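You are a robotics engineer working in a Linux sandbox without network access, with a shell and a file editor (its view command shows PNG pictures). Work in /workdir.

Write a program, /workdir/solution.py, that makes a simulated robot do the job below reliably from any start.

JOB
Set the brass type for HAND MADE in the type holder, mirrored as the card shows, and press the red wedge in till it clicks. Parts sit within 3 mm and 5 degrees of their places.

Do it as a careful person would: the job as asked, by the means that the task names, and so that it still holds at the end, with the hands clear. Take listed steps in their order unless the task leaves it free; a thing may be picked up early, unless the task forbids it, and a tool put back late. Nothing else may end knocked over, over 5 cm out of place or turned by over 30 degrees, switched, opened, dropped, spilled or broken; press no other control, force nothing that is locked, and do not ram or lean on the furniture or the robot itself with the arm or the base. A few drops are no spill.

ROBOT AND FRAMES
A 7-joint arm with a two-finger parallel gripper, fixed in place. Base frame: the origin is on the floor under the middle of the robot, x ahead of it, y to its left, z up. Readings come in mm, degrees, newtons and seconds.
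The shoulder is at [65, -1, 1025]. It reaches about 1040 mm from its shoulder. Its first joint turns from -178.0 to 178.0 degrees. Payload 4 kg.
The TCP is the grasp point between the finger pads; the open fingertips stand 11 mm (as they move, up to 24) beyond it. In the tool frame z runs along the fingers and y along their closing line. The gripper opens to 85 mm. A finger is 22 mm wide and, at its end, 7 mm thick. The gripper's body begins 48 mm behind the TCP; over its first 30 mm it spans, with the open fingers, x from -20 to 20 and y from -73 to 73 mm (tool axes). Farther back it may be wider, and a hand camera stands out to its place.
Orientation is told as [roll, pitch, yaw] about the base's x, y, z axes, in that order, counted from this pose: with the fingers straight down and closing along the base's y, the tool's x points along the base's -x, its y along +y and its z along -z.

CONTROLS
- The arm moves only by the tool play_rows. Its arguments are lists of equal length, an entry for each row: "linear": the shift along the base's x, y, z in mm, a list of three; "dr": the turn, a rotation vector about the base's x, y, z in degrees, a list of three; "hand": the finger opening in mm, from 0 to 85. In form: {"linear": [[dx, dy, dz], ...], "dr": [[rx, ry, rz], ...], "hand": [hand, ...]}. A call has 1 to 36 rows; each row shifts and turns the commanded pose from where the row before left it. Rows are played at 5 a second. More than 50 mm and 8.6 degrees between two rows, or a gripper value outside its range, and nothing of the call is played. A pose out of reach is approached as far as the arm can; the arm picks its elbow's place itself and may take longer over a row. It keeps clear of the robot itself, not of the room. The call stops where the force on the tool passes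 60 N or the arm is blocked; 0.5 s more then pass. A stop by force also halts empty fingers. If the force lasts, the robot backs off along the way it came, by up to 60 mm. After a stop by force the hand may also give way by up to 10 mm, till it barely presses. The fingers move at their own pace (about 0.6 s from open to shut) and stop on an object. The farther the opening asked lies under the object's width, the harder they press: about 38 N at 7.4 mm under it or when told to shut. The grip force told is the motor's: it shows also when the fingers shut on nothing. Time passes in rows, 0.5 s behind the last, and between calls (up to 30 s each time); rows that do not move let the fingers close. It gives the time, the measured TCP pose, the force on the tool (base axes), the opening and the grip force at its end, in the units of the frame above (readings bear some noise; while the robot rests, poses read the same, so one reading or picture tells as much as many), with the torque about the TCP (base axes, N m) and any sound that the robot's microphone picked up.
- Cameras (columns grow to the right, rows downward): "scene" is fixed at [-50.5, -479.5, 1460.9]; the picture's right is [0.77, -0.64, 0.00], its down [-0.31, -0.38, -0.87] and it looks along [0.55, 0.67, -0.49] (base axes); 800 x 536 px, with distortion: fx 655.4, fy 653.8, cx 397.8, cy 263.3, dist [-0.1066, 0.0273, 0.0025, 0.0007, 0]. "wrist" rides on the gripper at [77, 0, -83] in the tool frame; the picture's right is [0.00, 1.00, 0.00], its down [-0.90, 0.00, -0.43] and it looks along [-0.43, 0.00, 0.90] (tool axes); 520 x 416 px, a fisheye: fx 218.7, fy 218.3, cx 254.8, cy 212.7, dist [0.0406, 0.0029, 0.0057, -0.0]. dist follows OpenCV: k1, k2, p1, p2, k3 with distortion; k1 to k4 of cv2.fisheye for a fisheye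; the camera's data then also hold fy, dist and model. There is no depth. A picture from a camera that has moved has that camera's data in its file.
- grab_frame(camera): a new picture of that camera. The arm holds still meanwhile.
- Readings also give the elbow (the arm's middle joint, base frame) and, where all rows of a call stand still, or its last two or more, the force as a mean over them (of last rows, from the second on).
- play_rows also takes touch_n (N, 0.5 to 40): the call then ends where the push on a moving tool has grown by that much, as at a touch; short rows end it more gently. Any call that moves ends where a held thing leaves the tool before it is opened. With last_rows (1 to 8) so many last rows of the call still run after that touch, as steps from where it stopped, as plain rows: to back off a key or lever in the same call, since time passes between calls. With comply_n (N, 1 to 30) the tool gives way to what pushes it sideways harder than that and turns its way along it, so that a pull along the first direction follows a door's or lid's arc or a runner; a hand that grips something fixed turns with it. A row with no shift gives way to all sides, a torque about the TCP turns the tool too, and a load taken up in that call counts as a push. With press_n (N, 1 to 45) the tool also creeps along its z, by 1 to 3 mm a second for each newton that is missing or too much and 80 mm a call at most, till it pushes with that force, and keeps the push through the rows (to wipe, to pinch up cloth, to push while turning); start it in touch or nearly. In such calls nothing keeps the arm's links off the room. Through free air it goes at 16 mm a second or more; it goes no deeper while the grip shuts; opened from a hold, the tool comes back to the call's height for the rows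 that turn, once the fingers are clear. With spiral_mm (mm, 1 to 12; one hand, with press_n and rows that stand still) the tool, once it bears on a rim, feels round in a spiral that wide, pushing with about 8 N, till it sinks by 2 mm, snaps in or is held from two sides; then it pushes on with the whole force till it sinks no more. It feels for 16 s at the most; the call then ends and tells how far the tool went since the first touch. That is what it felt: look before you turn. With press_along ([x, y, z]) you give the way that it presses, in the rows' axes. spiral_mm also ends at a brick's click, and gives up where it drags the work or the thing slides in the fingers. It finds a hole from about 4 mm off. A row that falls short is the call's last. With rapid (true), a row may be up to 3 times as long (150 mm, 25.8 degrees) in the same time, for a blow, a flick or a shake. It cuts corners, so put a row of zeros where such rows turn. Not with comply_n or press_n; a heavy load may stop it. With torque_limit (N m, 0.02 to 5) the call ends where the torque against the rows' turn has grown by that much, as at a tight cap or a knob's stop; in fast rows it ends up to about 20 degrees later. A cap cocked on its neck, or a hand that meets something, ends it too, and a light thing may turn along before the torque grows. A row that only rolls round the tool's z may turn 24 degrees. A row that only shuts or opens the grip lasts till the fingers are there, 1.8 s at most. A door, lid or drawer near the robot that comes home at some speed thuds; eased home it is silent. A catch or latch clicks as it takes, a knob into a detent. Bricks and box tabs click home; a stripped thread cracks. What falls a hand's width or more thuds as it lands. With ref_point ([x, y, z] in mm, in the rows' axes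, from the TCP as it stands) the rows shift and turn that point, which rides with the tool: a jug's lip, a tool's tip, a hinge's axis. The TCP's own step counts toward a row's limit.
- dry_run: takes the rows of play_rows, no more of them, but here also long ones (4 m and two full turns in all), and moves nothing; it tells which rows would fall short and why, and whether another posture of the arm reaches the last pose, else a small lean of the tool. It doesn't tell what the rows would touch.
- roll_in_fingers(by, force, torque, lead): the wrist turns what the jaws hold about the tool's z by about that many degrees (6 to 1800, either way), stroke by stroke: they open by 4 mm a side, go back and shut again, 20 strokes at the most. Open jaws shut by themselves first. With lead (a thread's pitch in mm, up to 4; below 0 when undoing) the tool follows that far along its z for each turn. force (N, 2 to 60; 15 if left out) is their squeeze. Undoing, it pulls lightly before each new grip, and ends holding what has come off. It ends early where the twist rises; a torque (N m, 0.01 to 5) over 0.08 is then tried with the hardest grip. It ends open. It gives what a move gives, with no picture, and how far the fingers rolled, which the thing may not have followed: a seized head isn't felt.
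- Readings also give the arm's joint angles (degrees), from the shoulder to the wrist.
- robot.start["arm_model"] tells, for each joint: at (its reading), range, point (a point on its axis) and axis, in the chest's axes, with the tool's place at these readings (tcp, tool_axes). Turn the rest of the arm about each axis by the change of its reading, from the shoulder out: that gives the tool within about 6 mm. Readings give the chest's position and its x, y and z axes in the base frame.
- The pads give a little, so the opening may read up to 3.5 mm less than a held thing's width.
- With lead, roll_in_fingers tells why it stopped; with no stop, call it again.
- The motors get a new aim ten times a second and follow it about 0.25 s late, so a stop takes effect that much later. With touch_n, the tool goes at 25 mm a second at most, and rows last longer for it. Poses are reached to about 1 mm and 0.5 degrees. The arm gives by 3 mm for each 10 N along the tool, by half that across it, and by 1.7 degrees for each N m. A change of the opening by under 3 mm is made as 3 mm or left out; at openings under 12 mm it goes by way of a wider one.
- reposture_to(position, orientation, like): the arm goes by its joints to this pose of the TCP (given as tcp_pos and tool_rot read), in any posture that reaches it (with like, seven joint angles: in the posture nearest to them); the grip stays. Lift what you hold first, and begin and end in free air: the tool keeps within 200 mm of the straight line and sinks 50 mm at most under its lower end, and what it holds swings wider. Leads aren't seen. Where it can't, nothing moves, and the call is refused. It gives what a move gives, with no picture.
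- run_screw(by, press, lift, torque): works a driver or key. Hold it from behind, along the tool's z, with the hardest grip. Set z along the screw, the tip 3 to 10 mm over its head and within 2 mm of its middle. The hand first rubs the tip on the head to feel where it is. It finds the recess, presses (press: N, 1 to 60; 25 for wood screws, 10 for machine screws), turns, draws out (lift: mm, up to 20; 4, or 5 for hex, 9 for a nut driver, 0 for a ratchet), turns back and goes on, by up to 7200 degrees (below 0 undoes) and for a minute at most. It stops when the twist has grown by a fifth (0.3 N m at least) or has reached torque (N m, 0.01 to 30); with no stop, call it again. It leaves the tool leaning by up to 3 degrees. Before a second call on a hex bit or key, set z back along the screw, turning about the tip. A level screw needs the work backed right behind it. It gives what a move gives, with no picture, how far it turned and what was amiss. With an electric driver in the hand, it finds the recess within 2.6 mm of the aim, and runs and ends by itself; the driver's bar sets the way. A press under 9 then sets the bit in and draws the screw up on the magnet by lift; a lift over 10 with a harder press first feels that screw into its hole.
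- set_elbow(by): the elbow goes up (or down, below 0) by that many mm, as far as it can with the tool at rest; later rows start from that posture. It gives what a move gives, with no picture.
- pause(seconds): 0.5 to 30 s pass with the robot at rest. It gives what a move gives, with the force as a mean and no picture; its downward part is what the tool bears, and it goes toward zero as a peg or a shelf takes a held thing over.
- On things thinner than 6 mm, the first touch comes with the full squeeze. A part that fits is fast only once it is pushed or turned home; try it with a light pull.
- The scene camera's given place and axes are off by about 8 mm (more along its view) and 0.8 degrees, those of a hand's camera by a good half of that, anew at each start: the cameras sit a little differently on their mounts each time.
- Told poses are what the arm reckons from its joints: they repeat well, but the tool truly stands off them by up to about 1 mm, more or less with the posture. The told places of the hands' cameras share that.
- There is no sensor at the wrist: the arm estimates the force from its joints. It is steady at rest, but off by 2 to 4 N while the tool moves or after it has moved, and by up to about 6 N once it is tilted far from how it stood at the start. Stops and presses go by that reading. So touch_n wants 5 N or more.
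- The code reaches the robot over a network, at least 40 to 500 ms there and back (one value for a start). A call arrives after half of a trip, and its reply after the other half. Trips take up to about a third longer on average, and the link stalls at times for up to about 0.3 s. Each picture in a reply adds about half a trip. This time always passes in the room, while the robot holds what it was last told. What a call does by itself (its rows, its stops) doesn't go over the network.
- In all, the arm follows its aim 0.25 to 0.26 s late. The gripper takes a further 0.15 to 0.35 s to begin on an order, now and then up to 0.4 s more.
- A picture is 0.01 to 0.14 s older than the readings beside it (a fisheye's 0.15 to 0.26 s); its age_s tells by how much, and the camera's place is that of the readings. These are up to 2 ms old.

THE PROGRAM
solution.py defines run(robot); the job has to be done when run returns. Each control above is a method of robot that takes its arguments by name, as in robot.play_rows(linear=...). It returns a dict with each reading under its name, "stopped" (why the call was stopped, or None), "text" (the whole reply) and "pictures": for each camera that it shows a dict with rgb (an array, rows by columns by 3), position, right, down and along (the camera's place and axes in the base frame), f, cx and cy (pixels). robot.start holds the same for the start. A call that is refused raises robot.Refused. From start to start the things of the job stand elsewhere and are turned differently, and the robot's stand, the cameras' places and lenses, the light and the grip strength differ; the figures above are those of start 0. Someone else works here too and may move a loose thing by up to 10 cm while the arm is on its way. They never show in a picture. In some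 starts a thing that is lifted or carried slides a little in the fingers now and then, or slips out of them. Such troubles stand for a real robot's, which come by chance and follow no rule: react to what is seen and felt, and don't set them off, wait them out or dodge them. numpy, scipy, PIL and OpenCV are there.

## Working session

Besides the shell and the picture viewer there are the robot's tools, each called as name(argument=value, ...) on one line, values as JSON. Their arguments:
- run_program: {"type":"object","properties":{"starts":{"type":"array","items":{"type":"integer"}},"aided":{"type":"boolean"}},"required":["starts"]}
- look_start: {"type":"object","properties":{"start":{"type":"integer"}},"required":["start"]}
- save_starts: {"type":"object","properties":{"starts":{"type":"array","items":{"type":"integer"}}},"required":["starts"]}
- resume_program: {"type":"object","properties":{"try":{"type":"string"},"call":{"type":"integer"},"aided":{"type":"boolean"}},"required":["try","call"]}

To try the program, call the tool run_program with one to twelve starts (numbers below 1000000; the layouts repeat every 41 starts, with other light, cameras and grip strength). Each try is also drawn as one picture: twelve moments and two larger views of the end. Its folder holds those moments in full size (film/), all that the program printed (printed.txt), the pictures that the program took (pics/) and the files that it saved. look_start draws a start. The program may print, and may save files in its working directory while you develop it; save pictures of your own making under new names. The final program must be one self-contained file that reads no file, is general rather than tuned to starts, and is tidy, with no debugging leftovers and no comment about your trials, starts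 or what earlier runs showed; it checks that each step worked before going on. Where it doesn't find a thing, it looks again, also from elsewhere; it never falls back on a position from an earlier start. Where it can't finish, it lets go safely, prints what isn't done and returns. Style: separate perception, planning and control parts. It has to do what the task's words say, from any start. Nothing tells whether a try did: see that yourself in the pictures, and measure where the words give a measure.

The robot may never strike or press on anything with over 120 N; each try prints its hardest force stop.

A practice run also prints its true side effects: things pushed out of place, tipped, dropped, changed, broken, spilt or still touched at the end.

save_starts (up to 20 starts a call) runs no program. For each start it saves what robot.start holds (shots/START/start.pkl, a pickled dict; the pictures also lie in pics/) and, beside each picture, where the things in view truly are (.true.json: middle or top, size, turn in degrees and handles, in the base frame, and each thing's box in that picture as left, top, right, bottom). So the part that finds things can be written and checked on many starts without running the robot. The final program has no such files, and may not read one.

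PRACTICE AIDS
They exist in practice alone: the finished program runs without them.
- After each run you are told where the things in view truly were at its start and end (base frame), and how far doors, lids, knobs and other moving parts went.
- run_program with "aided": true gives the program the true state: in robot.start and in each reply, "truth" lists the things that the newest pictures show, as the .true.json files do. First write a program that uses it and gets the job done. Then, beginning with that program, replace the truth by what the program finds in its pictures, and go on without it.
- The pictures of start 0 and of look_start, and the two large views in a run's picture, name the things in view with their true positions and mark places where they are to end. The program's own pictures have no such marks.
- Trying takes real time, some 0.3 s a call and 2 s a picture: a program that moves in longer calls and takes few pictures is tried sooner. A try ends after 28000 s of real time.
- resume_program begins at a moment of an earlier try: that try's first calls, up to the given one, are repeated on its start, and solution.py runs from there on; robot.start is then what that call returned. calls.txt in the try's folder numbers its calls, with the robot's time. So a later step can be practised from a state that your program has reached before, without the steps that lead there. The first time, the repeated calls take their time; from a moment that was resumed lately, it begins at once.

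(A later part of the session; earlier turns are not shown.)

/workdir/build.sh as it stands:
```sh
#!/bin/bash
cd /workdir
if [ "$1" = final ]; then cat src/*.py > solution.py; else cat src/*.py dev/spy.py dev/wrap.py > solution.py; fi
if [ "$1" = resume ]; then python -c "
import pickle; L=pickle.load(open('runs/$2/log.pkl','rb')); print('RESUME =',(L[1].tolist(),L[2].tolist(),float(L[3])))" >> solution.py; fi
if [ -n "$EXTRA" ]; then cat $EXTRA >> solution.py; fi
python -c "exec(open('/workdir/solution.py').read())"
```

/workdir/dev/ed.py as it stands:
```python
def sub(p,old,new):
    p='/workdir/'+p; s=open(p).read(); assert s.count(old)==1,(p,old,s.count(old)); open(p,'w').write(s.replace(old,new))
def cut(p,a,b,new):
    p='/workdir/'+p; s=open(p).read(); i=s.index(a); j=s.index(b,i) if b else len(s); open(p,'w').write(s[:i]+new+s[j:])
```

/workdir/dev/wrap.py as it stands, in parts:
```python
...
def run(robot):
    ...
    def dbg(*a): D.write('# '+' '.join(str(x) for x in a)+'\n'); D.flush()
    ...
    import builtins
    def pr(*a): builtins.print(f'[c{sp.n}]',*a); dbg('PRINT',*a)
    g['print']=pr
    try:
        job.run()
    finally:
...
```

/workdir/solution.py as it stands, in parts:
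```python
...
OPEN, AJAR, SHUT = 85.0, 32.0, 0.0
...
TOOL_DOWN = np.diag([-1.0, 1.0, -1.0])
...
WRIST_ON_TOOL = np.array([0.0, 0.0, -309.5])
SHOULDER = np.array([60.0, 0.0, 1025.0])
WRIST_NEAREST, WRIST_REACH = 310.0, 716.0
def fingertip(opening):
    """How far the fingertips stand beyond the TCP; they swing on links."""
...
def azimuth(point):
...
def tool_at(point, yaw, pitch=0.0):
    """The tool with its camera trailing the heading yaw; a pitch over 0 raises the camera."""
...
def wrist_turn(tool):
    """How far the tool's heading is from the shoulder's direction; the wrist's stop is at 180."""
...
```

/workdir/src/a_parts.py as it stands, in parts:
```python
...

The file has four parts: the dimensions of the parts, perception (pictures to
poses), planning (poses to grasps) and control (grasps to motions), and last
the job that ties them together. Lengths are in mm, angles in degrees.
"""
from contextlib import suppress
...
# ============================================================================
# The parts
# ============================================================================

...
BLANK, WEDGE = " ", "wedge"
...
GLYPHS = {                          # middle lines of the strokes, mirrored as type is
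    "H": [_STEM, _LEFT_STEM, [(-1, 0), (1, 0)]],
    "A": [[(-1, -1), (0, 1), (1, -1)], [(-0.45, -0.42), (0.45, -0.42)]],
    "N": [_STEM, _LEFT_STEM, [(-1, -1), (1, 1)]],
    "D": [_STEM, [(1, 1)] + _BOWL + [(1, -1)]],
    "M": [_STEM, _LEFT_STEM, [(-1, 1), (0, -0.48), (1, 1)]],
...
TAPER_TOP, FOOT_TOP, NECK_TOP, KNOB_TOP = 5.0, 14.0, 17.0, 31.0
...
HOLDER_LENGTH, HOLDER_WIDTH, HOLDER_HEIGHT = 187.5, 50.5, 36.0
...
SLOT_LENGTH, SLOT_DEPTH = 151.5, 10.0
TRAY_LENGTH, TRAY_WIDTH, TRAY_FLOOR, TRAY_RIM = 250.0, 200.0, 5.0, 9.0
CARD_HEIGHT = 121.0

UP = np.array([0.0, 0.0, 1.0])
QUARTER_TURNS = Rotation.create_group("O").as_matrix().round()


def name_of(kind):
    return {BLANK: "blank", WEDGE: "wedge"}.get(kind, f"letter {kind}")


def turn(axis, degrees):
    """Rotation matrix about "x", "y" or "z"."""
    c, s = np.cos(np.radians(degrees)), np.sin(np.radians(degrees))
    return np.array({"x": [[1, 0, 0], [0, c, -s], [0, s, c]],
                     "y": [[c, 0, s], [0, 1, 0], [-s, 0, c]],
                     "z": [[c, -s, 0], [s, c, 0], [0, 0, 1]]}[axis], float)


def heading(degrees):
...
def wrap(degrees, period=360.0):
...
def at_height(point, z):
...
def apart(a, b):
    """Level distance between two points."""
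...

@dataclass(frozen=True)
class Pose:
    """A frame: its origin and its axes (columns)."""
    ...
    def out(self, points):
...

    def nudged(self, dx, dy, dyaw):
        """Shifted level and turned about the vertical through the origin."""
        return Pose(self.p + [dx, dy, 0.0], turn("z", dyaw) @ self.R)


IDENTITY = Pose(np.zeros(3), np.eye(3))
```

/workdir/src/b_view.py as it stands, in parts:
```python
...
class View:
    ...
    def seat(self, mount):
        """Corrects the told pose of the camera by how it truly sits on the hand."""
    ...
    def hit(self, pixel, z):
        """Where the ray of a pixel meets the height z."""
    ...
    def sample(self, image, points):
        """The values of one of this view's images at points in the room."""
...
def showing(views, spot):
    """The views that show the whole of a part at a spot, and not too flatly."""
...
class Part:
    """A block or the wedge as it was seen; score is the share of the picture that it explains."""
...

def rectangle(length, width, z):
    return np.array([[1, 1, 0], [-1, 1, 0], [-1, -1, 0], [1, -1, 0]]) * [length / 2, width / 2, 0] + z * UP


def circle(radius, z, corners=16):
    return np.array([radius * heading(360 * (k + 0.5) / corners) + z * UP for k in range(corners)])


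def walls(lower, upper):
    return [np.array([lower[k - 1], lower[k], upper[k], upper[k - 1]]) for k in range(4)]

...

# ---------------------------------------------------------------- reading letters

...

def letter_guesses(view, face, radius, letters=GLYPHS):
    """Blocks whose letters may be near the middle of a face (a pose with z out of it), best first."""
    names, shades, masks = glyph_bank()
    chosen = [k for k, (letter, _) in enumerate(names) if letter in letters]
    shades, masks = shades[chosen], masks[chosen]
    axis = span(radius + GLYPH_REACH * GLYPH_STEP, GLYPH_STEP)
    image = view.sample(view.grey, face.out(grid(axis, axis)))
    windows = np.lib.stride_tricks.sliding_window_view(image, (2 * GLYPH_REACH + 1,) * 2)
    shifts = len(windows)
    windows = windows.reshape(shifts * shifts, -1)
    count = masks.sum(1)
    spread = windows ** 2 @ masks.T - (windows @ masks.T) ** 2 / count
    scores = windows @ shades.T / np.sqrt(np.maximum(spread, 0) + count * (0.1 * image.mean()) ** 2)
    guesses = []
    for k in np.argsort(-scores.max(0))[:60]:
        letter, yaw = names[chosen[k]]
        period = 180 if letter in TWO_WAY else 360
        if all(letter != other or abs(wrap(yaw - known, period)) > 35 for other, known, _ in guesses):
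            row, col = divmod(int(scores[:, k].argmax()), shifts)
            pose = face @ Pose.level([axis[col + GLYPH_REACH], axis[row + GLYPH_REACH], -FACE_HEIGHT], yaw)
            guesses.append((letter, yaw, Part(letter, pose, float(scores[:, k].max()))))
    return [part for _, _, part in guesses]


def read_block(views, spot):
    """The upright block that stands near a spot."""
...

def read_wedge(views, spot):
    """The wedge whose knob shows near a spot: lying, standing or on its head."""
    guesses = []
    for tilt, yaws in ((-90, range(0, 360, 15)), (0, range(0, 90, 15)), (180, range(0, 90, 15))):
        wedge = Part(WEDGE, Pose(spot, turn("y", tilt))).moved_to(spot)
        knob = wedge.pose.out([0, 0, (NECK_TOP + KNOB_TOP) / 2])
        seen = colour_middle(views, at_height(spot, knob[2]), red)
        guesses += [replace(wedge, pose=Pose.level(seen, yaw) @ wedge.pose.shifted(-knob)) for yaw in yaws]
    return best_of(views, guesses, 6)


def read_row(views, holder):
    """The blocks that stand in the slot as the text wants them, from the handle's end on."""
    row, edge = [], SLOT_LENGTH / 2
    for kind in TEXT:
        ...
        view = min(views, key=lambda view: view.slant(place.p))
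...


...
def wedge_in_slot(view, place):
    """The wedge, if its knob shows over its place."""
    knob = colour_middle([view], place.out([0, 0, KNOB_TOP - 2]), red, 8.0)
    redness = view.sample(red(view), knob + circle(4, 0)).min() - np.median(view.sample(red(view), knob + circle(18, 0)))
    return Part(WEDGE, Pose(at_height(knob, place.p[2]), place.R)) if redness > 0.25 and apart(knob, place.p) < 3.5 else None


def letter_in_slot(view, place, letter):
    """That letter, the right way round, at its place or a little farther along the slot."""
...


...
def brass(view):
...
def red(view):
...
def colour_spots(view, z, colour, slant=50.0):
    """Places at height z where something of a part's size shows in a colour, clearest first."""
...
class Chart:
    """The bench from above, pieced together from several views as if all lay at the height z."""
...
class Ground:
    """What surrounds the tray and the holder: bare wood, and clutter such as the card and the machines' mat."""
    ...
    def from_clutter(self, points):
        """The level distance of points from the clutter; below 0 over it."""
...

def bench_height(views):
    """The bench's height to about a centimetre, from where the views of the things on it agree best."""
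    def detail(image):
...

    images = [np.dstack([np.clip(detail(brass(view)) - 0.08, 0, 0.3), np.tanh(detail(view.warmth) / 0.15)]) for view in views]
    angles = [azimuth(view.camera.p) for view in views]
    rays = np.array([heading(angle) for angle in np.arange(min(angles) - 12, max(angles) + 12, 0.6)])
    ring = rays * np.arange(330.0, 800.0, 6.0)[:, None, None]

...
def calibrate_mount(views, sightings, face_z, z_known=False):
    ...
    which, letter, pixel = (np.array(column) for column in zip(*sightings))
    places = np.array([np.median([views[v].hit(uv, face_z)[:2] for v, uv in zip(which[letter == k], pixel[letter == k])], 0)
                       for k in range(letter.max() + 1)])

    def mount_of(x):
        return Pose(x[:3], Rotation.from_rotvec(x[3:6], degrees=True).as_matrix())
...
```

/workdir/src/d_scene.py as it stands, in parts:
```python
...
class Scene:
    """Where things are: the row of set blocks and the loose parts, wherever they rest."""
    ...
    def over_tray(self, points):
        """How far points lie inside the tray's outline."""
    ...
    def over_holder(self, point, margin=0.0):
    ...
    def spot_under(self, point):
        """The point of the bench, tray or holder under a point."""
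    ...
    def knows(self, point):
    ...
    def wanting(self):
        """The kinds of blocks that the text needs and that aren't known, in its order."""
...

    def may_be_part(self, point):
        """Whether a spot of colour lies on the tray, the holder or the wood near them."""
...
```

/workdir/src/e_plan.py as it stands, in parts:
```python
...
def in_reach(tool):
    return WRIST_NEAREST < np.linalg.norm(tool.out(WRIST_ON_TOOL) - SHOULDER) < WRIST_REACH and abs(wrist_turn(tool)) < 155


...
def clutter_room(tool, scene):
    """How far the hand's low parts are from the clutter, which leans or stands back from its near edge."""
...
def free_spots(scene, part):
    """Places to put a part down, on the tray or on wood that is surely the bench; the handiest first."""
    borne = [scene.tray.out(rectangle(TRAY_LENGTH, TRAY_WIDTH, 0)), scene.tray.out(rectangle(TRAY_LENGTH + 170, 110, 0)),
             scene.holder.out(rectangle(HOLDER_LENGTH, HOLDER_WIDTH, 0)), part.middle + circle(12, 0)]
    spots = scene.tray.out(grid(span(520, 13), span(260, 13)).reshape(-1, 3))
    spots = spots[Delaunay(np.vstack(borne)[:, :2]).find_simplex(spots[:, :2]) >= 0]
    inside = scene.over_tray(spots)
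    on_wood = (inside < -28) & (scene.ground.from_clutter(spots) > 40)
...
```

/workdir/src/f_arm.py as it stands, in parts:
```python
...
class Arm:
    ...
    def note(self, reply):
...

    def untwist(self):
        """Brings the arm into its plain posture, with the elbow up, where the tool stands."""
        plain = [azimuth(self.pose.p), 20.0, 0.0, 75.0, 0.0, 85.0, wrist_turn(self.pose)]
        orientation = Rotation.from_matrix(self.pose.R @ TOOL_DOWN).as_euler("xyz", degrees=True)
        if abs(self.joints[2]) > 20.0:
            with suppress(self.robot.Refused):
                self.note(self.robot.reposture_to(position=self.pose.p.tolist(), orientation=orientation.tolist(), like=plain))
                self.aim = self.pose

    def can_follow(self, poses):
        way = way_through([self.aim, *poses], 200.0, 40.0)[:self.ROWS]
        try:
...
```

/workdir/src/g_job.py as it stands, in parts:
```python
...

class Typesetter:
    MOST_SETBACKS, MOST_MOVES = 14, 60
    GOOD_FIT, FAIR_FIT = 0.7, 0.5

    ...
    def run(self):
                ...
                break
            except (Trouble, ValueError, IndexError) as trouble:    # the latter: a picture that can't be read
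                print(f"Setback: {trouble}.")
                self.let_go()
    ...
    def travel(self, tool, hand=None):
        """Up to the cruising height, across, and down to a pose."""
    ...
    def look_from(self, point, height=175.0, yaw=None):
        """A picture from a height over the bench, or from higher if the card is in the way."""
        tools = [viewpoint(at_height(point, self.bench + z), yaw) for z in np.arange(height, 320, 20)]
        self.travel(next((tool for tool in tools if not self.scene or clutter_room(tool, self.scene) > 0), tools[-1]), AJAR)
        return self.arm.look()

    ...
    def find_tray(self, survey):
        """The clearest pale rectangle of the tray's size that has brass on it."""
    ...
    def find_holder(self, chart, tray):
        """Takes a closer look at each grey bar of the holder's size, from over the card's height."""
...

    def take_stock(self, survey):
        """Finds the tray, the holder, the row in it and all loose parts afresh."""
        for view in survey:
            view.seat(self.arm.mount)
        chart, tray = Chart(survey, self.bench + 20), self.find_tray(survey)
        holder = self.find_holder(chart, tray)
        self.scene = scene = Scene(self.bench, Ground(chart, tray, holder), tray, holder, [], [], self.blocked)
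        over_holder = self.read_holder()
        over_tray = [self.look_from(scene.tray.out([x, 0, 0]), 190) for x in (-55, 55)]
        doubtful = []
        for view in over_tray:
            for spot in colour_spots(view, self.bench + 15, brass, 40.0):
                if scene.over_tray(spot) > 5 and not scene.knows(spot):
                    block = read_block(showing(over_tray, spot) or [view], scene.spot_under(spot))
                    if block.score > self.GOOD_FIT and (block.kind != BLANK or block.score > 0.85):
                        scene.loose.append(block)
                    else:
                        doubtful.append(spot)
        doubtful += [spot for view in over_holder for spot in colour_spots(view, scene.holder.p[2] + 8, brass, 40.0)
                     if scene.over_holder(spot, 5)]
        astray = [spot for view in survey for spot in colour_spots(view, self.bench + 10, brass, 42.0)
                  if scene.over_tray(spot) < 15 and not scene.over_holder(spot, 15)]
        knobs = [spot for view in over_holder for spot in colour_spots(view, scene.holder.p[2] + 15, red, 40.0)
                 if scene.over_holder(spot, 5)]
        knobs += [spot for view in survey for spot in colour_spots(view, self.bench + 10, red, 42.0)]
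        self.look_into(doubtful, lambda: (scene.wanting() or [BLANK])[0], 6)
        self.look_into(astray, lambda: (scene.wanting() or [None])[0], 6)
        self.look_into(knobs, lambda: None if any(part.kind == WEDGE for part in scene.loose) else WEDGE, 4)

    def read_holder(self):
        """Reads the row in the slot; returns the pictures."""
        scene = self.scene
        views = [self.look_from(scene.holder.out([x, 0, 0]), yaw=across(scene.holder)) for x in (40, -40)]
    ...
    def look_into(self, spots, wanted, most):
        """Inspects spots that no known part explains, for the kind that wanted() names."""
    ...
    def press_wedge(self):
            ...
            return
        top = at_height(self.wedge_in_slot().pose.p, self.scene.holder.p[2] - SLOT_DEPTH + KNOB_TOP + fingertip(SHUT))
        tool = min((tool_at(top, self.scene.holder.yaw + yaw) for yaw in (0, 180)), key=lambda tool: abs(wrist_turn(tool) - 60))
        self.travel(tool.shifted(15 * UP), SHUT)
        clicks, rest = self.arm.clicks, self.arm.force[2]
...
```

```bash
cd /workdir && cat > /tmp/e1.py <<'EOF'
from ed import *
sub('src/a_parts.py','''The file has four parts: the dimensions of the parts, perception (pictures to
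poses), planning (poses to grasps) and control (grasps to motions), and last
the job that ties them together. Lengths are in mm, angles in degrees.
"""''','''After the dimensions of the parts and the robot come perception (pictures to
poses), planning (poses to grasps), control (grasps to motions) and the job
that ties them together. Lengths are in mm, angles in degrees.

The wrist camera finds the tray, the holder and each part. The blocks go into
the slot one by one and are slid up to the row. The wedge is stood up, set
behind the row and pressed till it clicks. Each step is checked; after one that
failed, the hand lets go, everything is found anew and the work goes on.
"""''')
sub('src/a_parts.py','''# The parts
# ====''','''# The parts, the robot and their geometry
# ====''')
sub('src/a_parts.py','''CARD_HEIGHT = 121.0

UP =''','''CARD_HEIGHT = 121.0


# ---------------------------------------------------------------- geometry

UP =''')
sub('src/a_parts.py','''def name_of(kind):
    return {BLANK: "blank", WEDGE: "wedge"}.get(kind, f"letter {kind}")


def turn(''','''def turn(''')
sub('src/a_parts.py','''CARD_HEIGHT = 121.0
''','''CARD_HEIGHT = 121.0


def name_of(kind):
    return {BLANK: "blank", WEDGE: "wedge"}.get(kind, f"letter {kind}")
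''')
sub('src/b_view.py','''def rectangle(length, width, z):
    return np.array([[1, 1, 0], [-1, 1, 0], [-1, -1, 0], [1, -1, 0]]) * [length / 2, width / 2, 0] + z * UP


def circle(radius, z, corners=16):
    return np.array([radius * heading(360 * (k + 0.5) / corners) + z * UP for k in range(corners)])


''','')
sub('src/a_parts.py','''@dataclass(frozen=True)
class Pose:''','''def rectangle(length, width, z):
    return np.array([[1, 1, 0], [-1, 1, 0], [-1, -1, 0], [1, -1, 0]]) * [length / 2, width / 2, 0] + z * UP


def circle(radius, z, corners=16):
    return np.array([radius * heading(360 * (k + 0.5) / corners) + z * UP for k in range(corners)])


@dataclass(frozen=True)
class Pose:''')
sub('src/a_parts.py','''
    def nudged(self, dx, dy, dyaw):
        """Shifted level and turned about the vertical through the origin."""
        return Pose(self.p + [dx, dy, 0.0], turn("z", dyaw) @ self.R)
''','')
cut('src/b_view.py','    redness = view.sample(red(view), knob + circle(4, 0))','def letter_in_slot','''    on, around = (view.sample(red(view), knob + circle(radius, 0)) for radius in (4, 18))
    if on.min() - np.median(around) > 0.25 and apart(knob, place.p) < 3.5:
        return Part(WEDGE, Pose(at_height(knob, place.p[2]), place.R))
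    return None


''')
sub('src/b_view.py','''    images = [np.dstack([np.clip(detail(brass(view)) - 0.08, 0, 0.3), np.tanh(detail(view.warmth) / 0.15)]) for view in views]
''','''    images = [np.dstack([np.clip(detail(brass(view)) - 0.08, 0, 0.3), np.tanh(detail(view.warmth) / 0.15)])
              for view in views]
''')
cut('src/b_view.py','    places = np.array([np.median([views[v].hit','    def mount_of','''    hits = np.array([views[v].hit(uv, face_z)[:2] for v, uv in zip(which, pixel)])
    places = np.array([np.median(hits[letter == k], 0) for k in range(letter.max() + 1)])

''')
sub('src/b_view.py','''def letter_guesses(view, face, radius, letters=GLYPHS):''','''def letter_guesses(view, face, radius):''')
sub('src/b_view.py','''    chosen = [k for k, (letter, _) in enumerate(names) if letter in letters]
    shades, masks = shades[chosen], masks[chosen]
''','')
sub('src/b_view.py','names[chosen[k]]','names[k]')
sub('src/b_view.py','''def read_wedge(views, spot):''','''def read_wedge(views, spot):''')
sub('src/b_view.py','''def read_row(views, holder):''','''# ---------------------------------------------------------------- reading the slot

def read_row(views, holder):''')
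sub('src/b_view.py','''# ---------------------------------------------------------------- reading letters''','''# ---------------------------------------------------------------- reading loose parts''')
sub('src/b_view.py','''def bench_height(views):''','''# ---------------------------------------------------------------- calibration

def bench_height(views):''')
sub('src/e_plan.py','''    return WRIST_NEAREST < np.linalg.norm(tool.out(WRIST_ON_TOOL) - SHOULDER) < WRIST_REACH and abs(wrist_turn(tool)) < 155
''','''    stretch = np.linalg.norm(tool.out(WRIST_ON_TOOL) - SHOULDER)
    return WRIST_NEAREST < stretch < WRIST_REACH and abs(wrist_turn(tool)) < 155
''')
sub('src/e_plan.py','''    borne = [scene.tray.out(rectangle(TRAY_LENGTH, TRAY_WIDTH, 0)), scene.tray.out(rectangle(TRAY_LENGTH + 170, 110, 0)),
             scene.holder.out(rectangle(HOLDER_LENGTH, HOLDER_WIDTH, 0)), part.middle + circle(12, 0)]
''','''    borne = [scene.tray.out(rectangle(TRAY_LENGTH, TRAY_WIDTH, 0)),
             scene.tray.out(rectangle(TRAY_LENGTH + 170, 110, 0)),
             scene.holder.out(rectangle(HOLDER_LENGTH, HOLDER_WIDTH, 0)),
             part.middle + circle(12, 0)]
''')
cut('src/f_arm.py','    def untwist(','    def can_follow','''    def untwist(self):
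        """Brings the arm into its plain posture, with the elbow up, where the tool stands."""
        if abs(self.joints[2]) <= 20.0:
            return
        plain = [azimuth(self.pose.p), 20.0, 0.0, 75.0, 0.0, 85.0, wrist_turn(self.pose)]
        orientation = Rotation.from_matrix(self.pose.R @ TOOL_DOWN).as_euler("xyz", degrees=True).tolist()
        with suppress(self.robot.Refused):
            self.note(self.robot.reposture_to(position=self.pose.p.tolist(), orientation=orientation, like=plain))
            self.aim = self.pose

''')
sub('src/g_job.py','''        self.travel(next((tool for tool in tools if not self.scene or clutter_room(tool, self.scene) > 0), tools[-1]), AJAR)
''','''        clear = (tool for tool in tools if not self.scene or clutter_room(tool, self.scene) > 0)
        self.travel(next(clear, tools[-1]), AJAR)
''')
sub('src/g_job.py','''        top = at_height(self.wedge_in_slot().pose.p, self.scene.holder.p[2] - SLOT_DEPTH + KNOB_TOP + fingertip(SHUT))
        tool = min((tool_at(top, self.scene.holder.yaw + yaw) for yaw in (0, 180)), key=lambda tool: abs(wrist_turn(tool) - 60))
''','''        holder = self.scene.holder
        top = at_height(self.wedge_in_slot().pose.p, holder.p[2] - SLOT_DEPTH + KNOB_TOP + fingertip(SHUT))
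        tool = min((tool_at(top, holder.yaw + yaw) for yaw in (0, 180)), key=lambda tool: abs(wrist_turn(tool) - 60))
''')
cut('src/g_job.py','    def take_stock(','    def read_holder(','''    def take_stock(self, survey):
        """Finds the tray, the holder, the row in it and all loose parts afresh."""
        for view in survey:
            view.seat(self.arm.mount)
        chart, tray = Chart(survey, self.bench + 20), self.find_tray(survey)
        holder = self.find_holder(chart, tray)
        self.scene = scene = Scene(self.bench, Ground(chart, tray, holder), tray, holder, [], [], self.blocked)
        close_views = self.read_holder()
        doubtful = self.read_tray() + scene.spots_on_holder(close_views, brass, 8)
        astray = [spot for view in survey for spot in colour_spots(view, self.bench + 10, brass, 42.0)
                  if scene.over_tray(spot) < 15 and not scene.over_holder(spot, 15)]
        knobs = scene.spots_on_holder(close_views, red, 15)
        knobs += [spot for view in survey for spot in colour_spots(view, self.bench + 10, red, 42.0)]
        self.look_into(doubtful, lambda: (scene.wanting() or [BLANK])[0], 6)
        self.look_into(astray, lambda: (scene.wanting() or [None])[0], 6)
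        self.look_into(knobs, lambda: None if any(part.kind == WEDGE for part in scene.loose) else WEDGE, 4)

    def read_tray(self):
        """Notes the blocks that stand on the tray; returns the spots of brass that aren't read as such."""
        scene, doubtful = self.scene, []
        views = [self.look_from(scene.tray.out([x, 0, 0]), 190) for x in (-55, 55)]
        for view in views:
            for spot in colour_spots(view, self.bench + 15, brass, 40.0):
                if scene.over_tray(spot) > 5 and not scene.knows(spot):
                    block = read_block(showing(views, spot) or [view], scene.spot_under(spot))
                    if block.score > (0.85 if block.kind == BLANK else self.GOOD_FIT):
                        scene.loose.append(block)
                    else:
                        doubtful.append(spot)
        return doubtful

''')
sub('src/d_scene.py','''    def may_be_part(self, point):''','''    def spots_on_holder(self, views, colour, height):
        """Where a colour shows about that high over the holder."""
        return [spot for view in views for spot in colour_spots(view, self.holder.p[2] + height, colour, 40.0)
                if self.over_holder(spot, 5)]

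    def may_be_part(self, point):''')
sub('src/g_job.py','''class Typesetter:
    MOST''','''class Typesetter:
    """The steps of the job, each with its check, and the way back from a failed one."""
    MOST''')
EOF
PYTHONPATH=dev python /tmp/e1.py && ./build.sh final && awk 'length>120{print FILENAME": "FNR": "$0}' src/*.py; python -m pyflakes solution.py 2>&1 | head; python - <<'EOF'
import re,ast
s=open('/workdir/solution.py').read()
t=ast.parse(s)
names=set()
for n in ast.walk(t):
    if isinstance(n,(ast.FunctionDef,ast.ClassDef)): names.add(n.name)
for n in t.body:
    if isinstance(n,ast.Assign):
        for x in ast.walk(n.targets[0]):
            if isinstance(x,ast.Name): names.add(x.id)
print([n for n in names if len(re.findall(r'\b'+n+r'\b',s))<2])
EOF
(timeout 550 python dev/plan.py fall 0 60 2>&1 | tail -12)
```

```text
python3.13: No module named pyflakes
['__matmul__']
0:3 1:3 2:3 3:3 4:3 5:1 6:1 7:3 8:3 9:1 10:1 11:3 12:2 13:1 14:4 15:5 16:3 17:1 18:3 19:2 20:3 
21 FAIL 6 stage 3 [261. 454. 896.] z[-0. -0. -1.] gap 8
 22:3 23:5 24:3 25:3 26:5 27:5 28:1 29:3 30:2 31:5 32:3 33:3 
34 FAIL None stage 0 [639. 287. 892.] z[ 0.2 -1.   0. ] gap 3
 35:3 36:3 37:5 38:3 39:3 40:4 41:2 42:5 43:3 44:3 45:5 46:1 47:5 48:3 49:2 50:5 51:3 52:3 53:3 54:3 55:5 56:5 57:5 58:3 59:4 times [0.01 0.28 3.  ]
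```

```bash
cd /workdir && EXTRA=dev/inject.py ./build.sh && wc -l solution.py
```

```text
1854 solution.py
```

run_program(starts=[24,25,27,29], aided=true)

```text
start 24: the program crashed; ended at 91 s after 45 calls; force stops 0; side effects: none; picture: runs/025_start24/film.png
truly, at the start (base frame, mm): type holder middle [391.0, 5.0, 903.0], turned -81.0 degrees; letter h type block middle [493.0, 323.0, 902.0], turned -99.0 degrees; letter a type block middle [460.0, 440.0, 902.0], turned 82.0 degrees; letter n type block middle [559.0, 364.0, 902.0], turned -106.0 degrees; letter d type block middle [427.0, 281.0, 902.0], turned -100.0 degrees; blank type block middle [515.0, 428.0, 900.0], turned -97.0 degrees; letter m type block middle [537.0, 258.0, 902.0], turned -105.0 degrees; letter a type block middle [504.0, 375.0, 902.0], turned -98.0 degrees; letter d type block middle [570.0, 417.0, 902.0], turned 75.0 degrees; letter e type block middle [438.0, 334.0, 902.0], turned -14.0 degrees; locking wedge middle [331.0, 336.0, 893.0], turned -48.0 degrees; letter l type block middle [482.0, 270.0, 902.0], turned 80.0 degrees; letter t type block middle [449.0, 387.0, 902.0], turned -105.0 degrees; type tray middle [498.0, 349.0, 889.0], turned -102.0 degrees; letter k type block middle [548.0, 311.0, 902.0], turned -98.0 degrees; wooden edge slicker middle [677.0, 304.0, 897.0], turned -88.0 degrees
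truly, at the end (base frame, mm): type holder middle [391.0, 5.0, 903.0], turned -81.0 degrees; letter h type block middle [493.0, 323.0, 902.0], turned -99.0 degrees; letter a type block middle [460.0, 440.0, 902.0], turned 82.0 degrees; letter n type block middle [559.0, 364.0, 902.0], turned -106.0 degrees; letter d type block middle [427.0, 281.0, 902.0], turned -100.0 degrees; blank type block middle [515.0, 428.0, 900.0], turned -97.0 degrees; letter m type block middle [537.0, 258.0, 902.0], turned -105.0 degrees; letter a type block middle [504.0, 375.0, 902.0], turned -98.0 degrees; letter d type block middle [570.0, 417.0, 902.0], turned 75.0 degrees; letter e type block middle [438.0, 334.0, 902.0], turned -14.0 degrees; locking wedge middle [331.0, 336.0, 893.0], turned -48.0 degrees; letter l type block middle [482.0, 270.0, 902.0], turned 80.0 degrees; letter k type block middle [548.0, 311.0, 902.0], turned -98.0 degrees; type tray middle [498.0, 349.0, 889.0], turned -102.0 degrees; letter t type block middle [449.0, 387.0, 902.0], turned -105.0 degrees; wooden edge slicker middle [677.0, 304.0, 897.0], turned -88.0 degrees
truly, parts that move: gauge lift key slides from 0 (shut) to 16 (open) mm: -0 at the start, -0 to -0 on the way, -0 at the end; burnisher switch turns from 0 (shut) to 50 (open) degrees: -0 at the start, -0 to -0 on the way, -0 at the end; burnishing wheel turns from 0 (shut) to 360 (open) degrees: 0 at the start, 0 to 0 on the way, 0 at the end; hot stamping press ram slides from 0 (shut) to 65 (open) mm: -0 at the start, -0 to -0 on the way, -0 at the end
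Traceback (most recent call last):
  File "solution.py", line 1834, in run
    job.run()
    ~~~~~~~^^
  File "solution.py", line 1411, in run
    self.take_stock(survey)
    ~~~~~~~~~~~~~~~^^^^^^^^
  File "solution.py", line 1814, in w
    r=f(*a,**k); dbg(name,show(r,*a,**k)); return r
  File "solution.py", line 1562, in take_stock
    self.look_into(doubtful, lambda: (scene.wanting() or [BLANK])[0], 6)
    ~~~~~~~~~~~~~~^^^^^^^^^^^^^^^^^^^^^^^^^^^^^^^^^^^^^^^^^^^^^^^^^^^^^^
  File "solution.py", line 1599, in look_into
    self.inspect(spot, wanted())
    ~~~~~~~~~~~~^^^^^^^^^^^^^^^^
  File "solution.py", line 1814, in w
    r=f(*a,**k); dbg(name,show(r,*a,**k)); return r
  File "solution.py", line 1610, in inspect
    least = self.GOOD_FIT if scene.ground.from_clutter(part.middle) < 10 else self.FAIR_FIT
                             ~~~~~~~~~~~~~~~~~~~~~~~~~^^^^^^^^^^^^^
  File "solution.py", line 728, in from_clutter
    return self.chart.at(self.free, points)
           ~~~~~~~~~~~~~^^^^^^^^^^^^^^^^^^^
  File "solution.py", line 692, in at
    return ndimage.map_coordinates(image, [row, col], order=1, mode="nearest")
           ~~~~~~~~~~~~~~~~~~~~~~~^^^^^^^^^^^^^^^^^^^^^^^^^^^^^^^^^^^^^^^^^^^^
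RuntimeError: input and output rank must be > 0

start 25: the program crashed; ended at 95 s after 45 calls; force stops 0; side effects: none; picture: runs/025_start25/film.png
truly, at the start (base frame, mm): type holder middle [480.0, 303.0, 903.0], turned -73.0 degrees; letter h type block middle [259.0, 575.0, 902.0], turned -33.0 degrees; letter a type block middle [139.0, 593.0, 902.0], turned 148.0 degrees; letter n type block middle [248.0, 652.0, 902.0], turned -40.0 degrees; letter d type block middle [271.0, 498.0, 902.0], turned -34.0 degrees; blank type block middle [172.0, 638.0, 900.0], turned -31.0 degrees; letter m type block middle [336.0, 589.0, 902.0], turned -39.0 degrees; letter a type block middle [216.0, 607.0, 902.0], turned -32.0 degrees; letter d type block middle [204.0, 684.0, 902.0], turned 141.0 degrees; letter e type block middle [227.0, 530.0, 902.0], turned 52.0 degrees; locking wedge middle [347.0, 455.0, 893.0], turned 130.0 degrees; letter l type block middle [303.0, 544.0, 902.0], turned 146.0 degrees; letter t type block middle [183.0, 561.0, 902.0], turned -39.0 degrees; type tray middle [238.0, 591.0, 889.0], turned -36.0 degrees; setting card middle [603.0, 437.0, 945.0], turned -46.0 degrees; letter k type block middle [292.0, 621.0, 902.0], turned -32.0 degrees
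truly, at the end (base frame, mm): type holder middle [480.0, 303.0, 903.0], turned -73.0 degrees; letter h type block middle [259.0, 575.0, 902.0], turned -33.0 degrees; letter a type block middle [139.0, 593.0, 902.0], turned 148.0 degrees; letter n type block middle [248.0, 652.0, 902.0], turned -40.0 degrees; letter d type block middle [271.0, 498.0, 902.0], turned -34.0 degrees; blank type block middle [172.0, 638.0, 900.0], turned -31.0 degrees; letter m type block middle [336.0, 589.0, 902.0], turned -39.0 degrees; letter a type block middle [216.0, 607.0, 902.0], turned -32.0 degrees; letter d type block middle [204.0, 684.0, 902.0], turned 141.0 degrees; letter e type block middle [227.0, 530.0, 902.0], turned 52.0 degrees; locking wedge middle [347.0, 455.0, 893.0], turned 130.0 degrees; letter l type block middle [303.0, 544.0, 902.0], turned 146.0 degrees; letter t type block middle [183.0, 561.0, 902.0], turned -39.0 degrees; type tray middle [238.0, 591.0, 889.0], turned -36.0 degrees; letter k type block middle [292.0, 621.0, 902.0], turned -32.0 degrees; setting card middle [603.0, 437.0, 945.0], turned -46.0 degrees
truly, parts that move: gauge lift key slides from 0 (shut) to 16 (open) mm: -0 at the start, -0 to -0 on the way, -0 at the end; burnisher switch turns from 0 (shut) to 50 (open) degrees: -0 at the start, -0 to -0 on the way, -0 at the end; gauge foot slides from 0 (shut) to 16 (open) mm: -0 at the start, -0 to -0 on the way, -0 at the end
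Traceback (most recent call last):
  File "solution.py", line 1834, in run
    job.run()
    ~~~~~~~^^
  File "solution.py", line 1411, in run
    self.take_stock(survey)
    ~~~~~~~~~~~~~~~^^^^^^^^
  File "solution.py", line 1814, in w
    r=f(*a,**k); dbg(name,show(r,*a,**k)); return r
  File "solution.py", line 1564, in take_stock
    self.look_into(knobs, lambda: None if any(part.kind == WEDGE for part in scene.loose) else WEDGE, 4)
    ~~~~~~~~~~~~~~^^^^^^^^^^^^^^^^^^^^^^^^^^^^^^^^^^^^^^^^^^^^^^^^^^^^^^^^^^^^^^^^^^^^^^^^^^^^^^^^^^^^^^
  File "solution.py", line 1599, in look_into
    self.inspect(spot, wanted())
    ~~~~~~~~~~~~^^^^^^^^^^^^^^^^
  File "solution.py", line 1814, in w
    r=f(*a,**k); dbg(name,show(r,*a,**k)); return r
  File "solution.py", line 1610, in inspect
    least = self.GOOD_FIT if scene.ground.from_clutter(part.middle) < 10 else self.FAIR_FIT
                             ~~~~~~~~~~~~~~~~~~~~~~~~~^^^^^^^^^^^^^
  File "solution.py", line 728, in from_clutter
    return self.chart.at(self.free, points)
           ~~~~~~~~~~~~~^^^^^^^^^^^^^^^^^^^
  File "solution.py", line 692, in at
    return ndimage.map_coordinates(image, [row, col], order=1, mode="nearest")
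           ~~~~~~~~~~~~~~~~~~~~~~~^^^^^^^^^^^^^^^^^^^^^^^^^^^^^^^^^^^^^^^^^^^^
RuntimeError: input and output rank must be > 0

start 27: the program crashed; ended at 91 s after 45 calls; force stops 0; side effects: none; picture: runs/025_start27/film.png
truly, at the start (base frame, mm): type holder middle [585.0, 275.0, 903.0], turned -43.0 degrees; letter h type block middle [368.0, 495.0, 902.0], turned -40.0 degrees; letter a type block middle [251.0, 528.0, 902.0], turned 141.0 degrees; letter n type block middle [367.0, 572.0, 902.0], turned -47.0 degrees; letter d type block middle [369.0, 417.0, 902.0], turned -41.0 degrees; blank type block middle [289.0, 569.0, 900.0], turned -38.0 degrees; letter m type block middle [446.0, 499.0, 902.0], turned -46.0 degrees; letter a type block middle [328.0, 532.0, 902.0], turned -39.0 degrees; letter d type block middle [327.0, 609.0, 902.0], turned 134.0 degrees; letter e type block middle [330.0, 454.0, 902.0], turned 45.0 degrees; locking wedge middle [463.0, 258.0, 893.0], turned -79.0 degrees; letter t type block middle [290.0, 491.0, 902.0], turned -46.0 degrees; letter l type block middle [407.0, 458.0, 902.0], turned 139.0 degrees; type tray middle [348.0, 513.0, 889.0], turned -43.0 degrees; letter k type block middle [406.0, 536.0, 902.0], turned -39.0 degrees
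truly, at the end (base frame, mm): type holder middle [585.0, 275.0, 903.0], turned -43.0 degrees; letter h type block middle [368.0, 495.0, 902.0], turned -40.0 degrees; letter a type block middle [251.0, 528.0, 902.0], turned 141.0 degrees; letter n type block middle [367.0, 572.0, 902.0], turned -47.0 degrees; letter d type block middle [369.0, 417.0, 902.0], turned -41.0 degrees; blank type block middle [289.0, 569.0, 900.0], turned -38.0 degrees; letter m type block middle [446.0, 499.0, 902.0], turned -46.0 degrees; letter a type block middle [328.0, 532.0, 902.0], turned -39.0 degrees; letter d type block middle [327.0, 609.0, 902.0], turned 134.0 degrees; letter e type block middle [330.0, 454.0, 902.0], turned 45.0 degrees; locking wedge middle [463.0, 258.0, 893.0], turned -79.0 degrees; letter l type block middle [407.0, 458.0, 902.0], turned 139.0 degrees; setting card middle [670.0, 359.0, 945.0], turned -46.0 degrees; letter t type block middle [290.0, 491.0, 902.0], turned -46.0 degrees; type tray middle [348.0, 513.0, 889.0], turned -43.0 degrees; letter k type block middle [406.0, 536.0, 902.0], turned -39.0 degrees
truly, parts that move: gauge lift key slides from 0 (shut) to 16 (open) mm: -0 at the start, -0 to -0 on the way, -0 at the end; gauge foot slides from 0 (shut) to 16 (open) mm: -0 at the start, -0 to -0 on the way, -0 at the end
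Traceback (most recent call last):
  File "solution.py", line 1834, in run
    job.run()
    ~~~~~~~^^
  File "solution.py", line 1411, in run
    self.take_stock(survey)
    ~~~~~~~~~~~~~~~^^^^^^^^
  File "solution.py", line 1814, in w
    r=f(*a,**k); dbg(name,show(r,*a,**k)); return r
  File "solution.py", line 1564, in take_stock
    self.look_into(knobs, lambda: None if any(part.kind == WEDGE for part in scene.loose) else WEDGE, 4)
    ~~~~~~~~~~~~~~^^^^^^^^^^^^^^^^^^^^^^^^^^^^^^^^^^^^^^^^^^^^^^^^^^^^^^^^^^^^^^^^^^^^^^^^^^^^^^^^^^^^^^
  File "solution.py", line 1599, in look_into
    self.inspect(spot, wanted())
    ~~~~~~~~~~~~^^^^^^^^^^^^^^^^
  File "solution.py", line 1814, in w
    r=f(*a,**k); dbg(name,show(r,*a,**k)); return r
  File "solution.py", line 1610, in inspect
    least = self.GOOD_FIT if scene.ground.from_clutter(part.middle) < 10 else self.FAIR_FIT
                             ~~~~~~~~~~~~~~~~~~~~~~~~~^^^^^^^^^^^^^
  File "solution.py", line 728, in from_clutter
    return self.chart.at(self.free, points)
           ~~~~~~~~~~~~~^^^^^^^^^^^^^^^^^^^
  File "solution.py", line 692, in at
    return ndimage.map_coordinates(image, [row, col], order=1, mode="nearest")
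           ~~~~~~~~~~~~~~~~~~~~~~~^^^^^^^^^^^^^^^^^^^^^^^^^^^^^^^^^^^^^^^^^^^^
RuntimeError: input and output rank must be > 0

start 29: the program crashed; ended at 84 s after 45 calls; force stops 0; side effects: none; picture: runs/025_start29/film.png
truly, at the start (base frame, mm): type holder middle [442.0, 247.0, 903.0], turned -55.0 degrees; letter h type block middle [188.0, 526.0, 902.0], turned -50.0 degrees; letter a type block middle [79.0, 578.0, 902.0], turned 131.0 degrees; letter n type block middle [201.0, 603.0, 902.0], turned -57.0 degrees; letter d type block middle [176.0, 449.0, 902.0], turned -51.0 degrees; blank type block middle [123.0, 612.0, 900.0], turned -48.0 degrees; letter m type block middle [266.0, 517.0, 902.0], turned -56.0 degrees; letter a type block middle [156.0, 569.0, 902.0], turned -49.0 degrees; letter d type block middle [168.0, 646.0, 902.0], turned 124.0 degrees; letter e type block middle [144.0, 492.0, 902.0], turned 35.0 degrees; locking wedge middle [314.0, 231.0, 893.0], turned -154.0 degrees; letter l type block middle [221.0, 483.0, 902.0], turned 129.0 degrees; setting card middle [521.0, 360.0, 945.0], turned -42.0 degrees; letter k type block middle [233.0, 560.0, 902.0], turned -49.0 degrees; type tray middle [172.0, 548.0, 889.0], turned -53.0 degrees; letter t type block middle [111.0, 535.0, 902.0], turned -56.0 degrees
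truly, at the end (base frame, mm): type holder middle [442.0, 247.0, 903.0], turned -55.0 degrees; letter h type block middle [188.0, 526.0, 902.0], turned -50.0 degrees; letter a type block middle [79.0, 578.0, 902.0], turned 131.0 degrees; letter n type block middle [201.0, 603.0, 902.0], turned -57.0 degrees; letter d type block middle [176.0, 449.0, 902.0], turned -51.0 degrees; blank type block middle [123.0, 612.0, 900.0], turned -48.0 degrees; letter m type block middle [266.0, 517.0, 902.0], turned -56.0 degrees; letter a type block middle [156.0, 569.0, 902.0], turned -49.0 degrees; letter d type block middle [168.0, 646.0, 902.0], turned 124.0 degrees; letter e type block middle [144.0, 492.0, 902.0], turned 35.0 degrees; locking wedge middle [314.0, 231.0, 893.0], turned -154.0 degrees; setting card middle [521.0, 360.0, 945.0], turned -42.0 degrees; letter l type block middle [221.0, 483.0, 902.0], turned 129.0 degrees; type tray middle [172.0, 548.0, 889.0], turned -53.0 degrees; letter k type block middle [233.0, 560.0, 902.0], turned -49.0 degrees; letter t type block middle [111.0, 535.0, 902.0], turned -56.0 degrees
truly, parts that move: gauge lift key slides from 0 (shut) to 16 (open) mm: -0 at the start, -0 to -0 on the way, -0 at the end; burnisher switch turns from 0 (shut) to 50 (open) degrees: -0 at the start, -0 to -0 on the way, -0 at the end; burnishing wheel turns from 0 (shut) to 360 (open) degrees: 0 at the start, 0 to 0 on the way, 0 at the end; gauge foot slides from 0 (shut) to 16 (open) mm: -0 at the start, -0 to -0 on the way, -0 at the end
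Traceback (most recent call last):
  File "solution.py", line 1834, in run
    job.run()
    ~~~~~~~^^
  File "solution.py", line 1411, in run
    self.take_stock(survey)
    ~~~~~~~~~~~~~~~^^^^^^^^
  File "solution.py", line 1814, in w
    r=f(*a,**k); dbg(name,show(r,*a,**k)); return r
  File "solution.py", line 1564, in take_stock
    self.look_into(knobs, lambda: None if any(part.kind == WEDGE for part in scene.loose) else WEDGE, 4)
    ~~~~~~~~~~~~~~^^^^^^^^^^^^^^^^^^^^^^^^^^^^^^^^^^^^^^^^^^^^^^^^^^^^^^^^^^^^^^^^^^^^^^^^^^^^^^^^^^^^^^
  File "solution.py", line 1599, in look_into
    self.inspect(spot, wanted())
    ~~~~~~~~~~~~^^^^^^^^^^^^^^^^
  File "solution.py", line 1814, in w
    r=f(*a,**k); dbg(name,show(r,*a,**k)); return r
  File "solution.py", line 1610, in inspect
    least = self.GOOD_FIT if scene.ground.from_clutter(part.middle) < 10 else self.FAIR_FIT
                             ~~~~~~~~~~~~~~~~~~~~~~~~~^^^^^^^^^^^^^
  File "solution.py", line 728, in from_clutter
    return self.chart.at(self.free, points)
           ~~~~~~~~~~~~~^^^^^^^^^^^^^^^^^^^
  File "solution.py", line 692, in at
    return ndimage.map_coordinates(image, [row, col], order=1, mode="nearest")
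           ~~~~~~~~~~~~~~~~~~~~~~~^^^^^^^^^^^^^^^^^^^^^^^^^^^^^^^^^^^^^^^^^^^^
RuntimeError: input and output rank must be > 0
```

```bash
cd /workdir && cat > /tmp/e1.py <<'EOF'
from ed import *
sub('src/g_job.py','scene.ground.from_clutter(part.middle) < 10','scene.ground.from_clutter(part.corners).max() < 10')
sub('src/g_job.py','''            except (Trouble, ValueError, IndexError) as trouble:    # the latter: a picture that can't be read
''','''            except Exception as trouble:    # a failed check, or a picture that can't be made sense of
''')
sub('dev/wrap.py','''    def pr(*a): builtins.print(f'[c{sp.n}]',*a); dbg('PRINT',*a)''','''    def pr(*a):
        import sys
        builtins.print(f'[c{sp.n}]',*a); dbg('PRINT',*a)
        if sys.exc_info()[0] not in (None,Trouble): builtins.print(traceback.format_exc()[-900:])''')
EOF
PYTHONPATH=dev python /tmp/e1.py && EXTRA=dev/inject.py ./build.sh
```

```text
(no output)
```

run_program(starts=[24], aided=true)

```text
start 24: the program ran to its end; ended at 1226 s after 649 calls; force stops 0; side effects: none; picture: runs/026_start24/film.png
truly, at the start (base frame, mm): type holder middle [391.0, 5.0, 903.0], turned -81.0 degrees; letter h type block middle [493.0, 323.0, 902.0], turned -99.0 degrees; letter a type block middle [460.0, 440.0, 902.0], turned 82.0 degrees; letter n type block middle [559.0, 364.0, 902.0], turned -106.0 degrees; letter d type block middle [427.0, 281.0, 902.0], turned -100.0 degrees; blank type block middle [515.0, 428.0, 900.0], turned -97.0 degrees; letter m type block middle [537.0, 258.0, 902.0], turned -105.0 degrees; letter a type block middle [504.0, 375.0, 902.0], turned -98.0 degrees; letter d type block middle [570.0, 417.0, 902.0], turned 75.0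 degrees; letter e type block middle [438.0, 334.0, 902.0], turned -14.0 degrees; locking wedge middle [331.0, 336.0, 893.0], turned -48.0 degrees; letter l type block middle [482.0, 270.0, 902.0], turned 80.0 degrees; letter t type block middle [449.0, 387.0, 902.0], turned -105.0 degrees; type tray middle [498.0, 349.0, 889.0], turned -102.0 degrees; letter k type block middle [548.0, 311.0, 902.0], turned -98.0 degrees; wooden edge slicker middle [677.0, 304.0, 897.0], turned -88.0 degrees
truly, at the end (base frame, mm): type holder middle [391.0, 5.0, 903.0], turned -81.0 degrees; letter h type block middle [393.0, -9.0, 923.0], turned -81.0 degrees; letter a type block middle [379.0, 80.0, 923.0], turned -81.0 degrees; letter n type block middle [388.0, 21.0, 923.0], turned -81.0 degrees; letter d type block middle [386.0, 36.0, 923.0], turned -81.0 degrees; blank type block middle [384.0, 49.0, 921.0], turned -81.0 degrees; letter m type block middle [382.0, 63.0, 923.0], turned -81.0 degrees; letter a type block middle [391.0, 6.0, 923.0], turned -81.0 degrees; letter d type block middle [377.0, 96.0, 923.0], turned -80.0 degrees; letter e type block middle [374.0, 110.0, 923.0], turned -80.0 degrees; locking wedge middle [372.0, 125.0, 927.0], turned -81.0 degrees; letter l type block middle [482.0, 270.0, 902.0], turned 80.0 degrees; setting card middle [581.0, -20.0, 945.0], turned -89.0 degrees; letter k type block middle [548.0, 311.0, 902.0], turned -98.0 degrees; type tray middle [498.0, 349.0, 889.0], turned -102.0 degrees; letter t type block middle [449.0, 387.0, 902.0], turned -105.0 degrees
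truly, parts that move: gauge lift key slides from 0 (shut) to 16 (open) mm: -0 at the start, -0 to -0 on the way, -0 at the end; burnisher switch turns from 0 (shut) to 50 (open) degrees: -0 at the start, -0 to -0 on the way, -0 at the end; burnishing wheel turns from 0 (shut) to 360 (open) degrees: 0 at the start, 0 to 0 on the way, 0 at the end; hot stamping press ram slides from 0 (shut) to 65 (open) mm: -0 at the start, -0 to -0 on the way, -0 at the end; gauge foot slides from 0 (shut) to 16 (open) mm: -0 at the start, -0 to -0 on the way, -0 at the end; hot stamping press lever turns from 0 (shut) to 90 (open) degrees: -0 at the start, -0 to -0 on the way, -0 at the end
[c73] Setback: INJECTED drop of letter A at 15/20.
[c121] Setback: INJECTED drop of letter A at 2/5.
[c172] Setback: the letter A wasn't gripped as planned.
[c224] Setback: the letter A wasn't gripped as planned.
[c275] Setback: the letter A wasn't gripped as planned.
[c391] Setback: INJECTED drop of letter D at 13/15.
[c443] Setback: INJECTED drop of letter D at 25/29.
[c648] The type is set and the wedge has clicked in.
```

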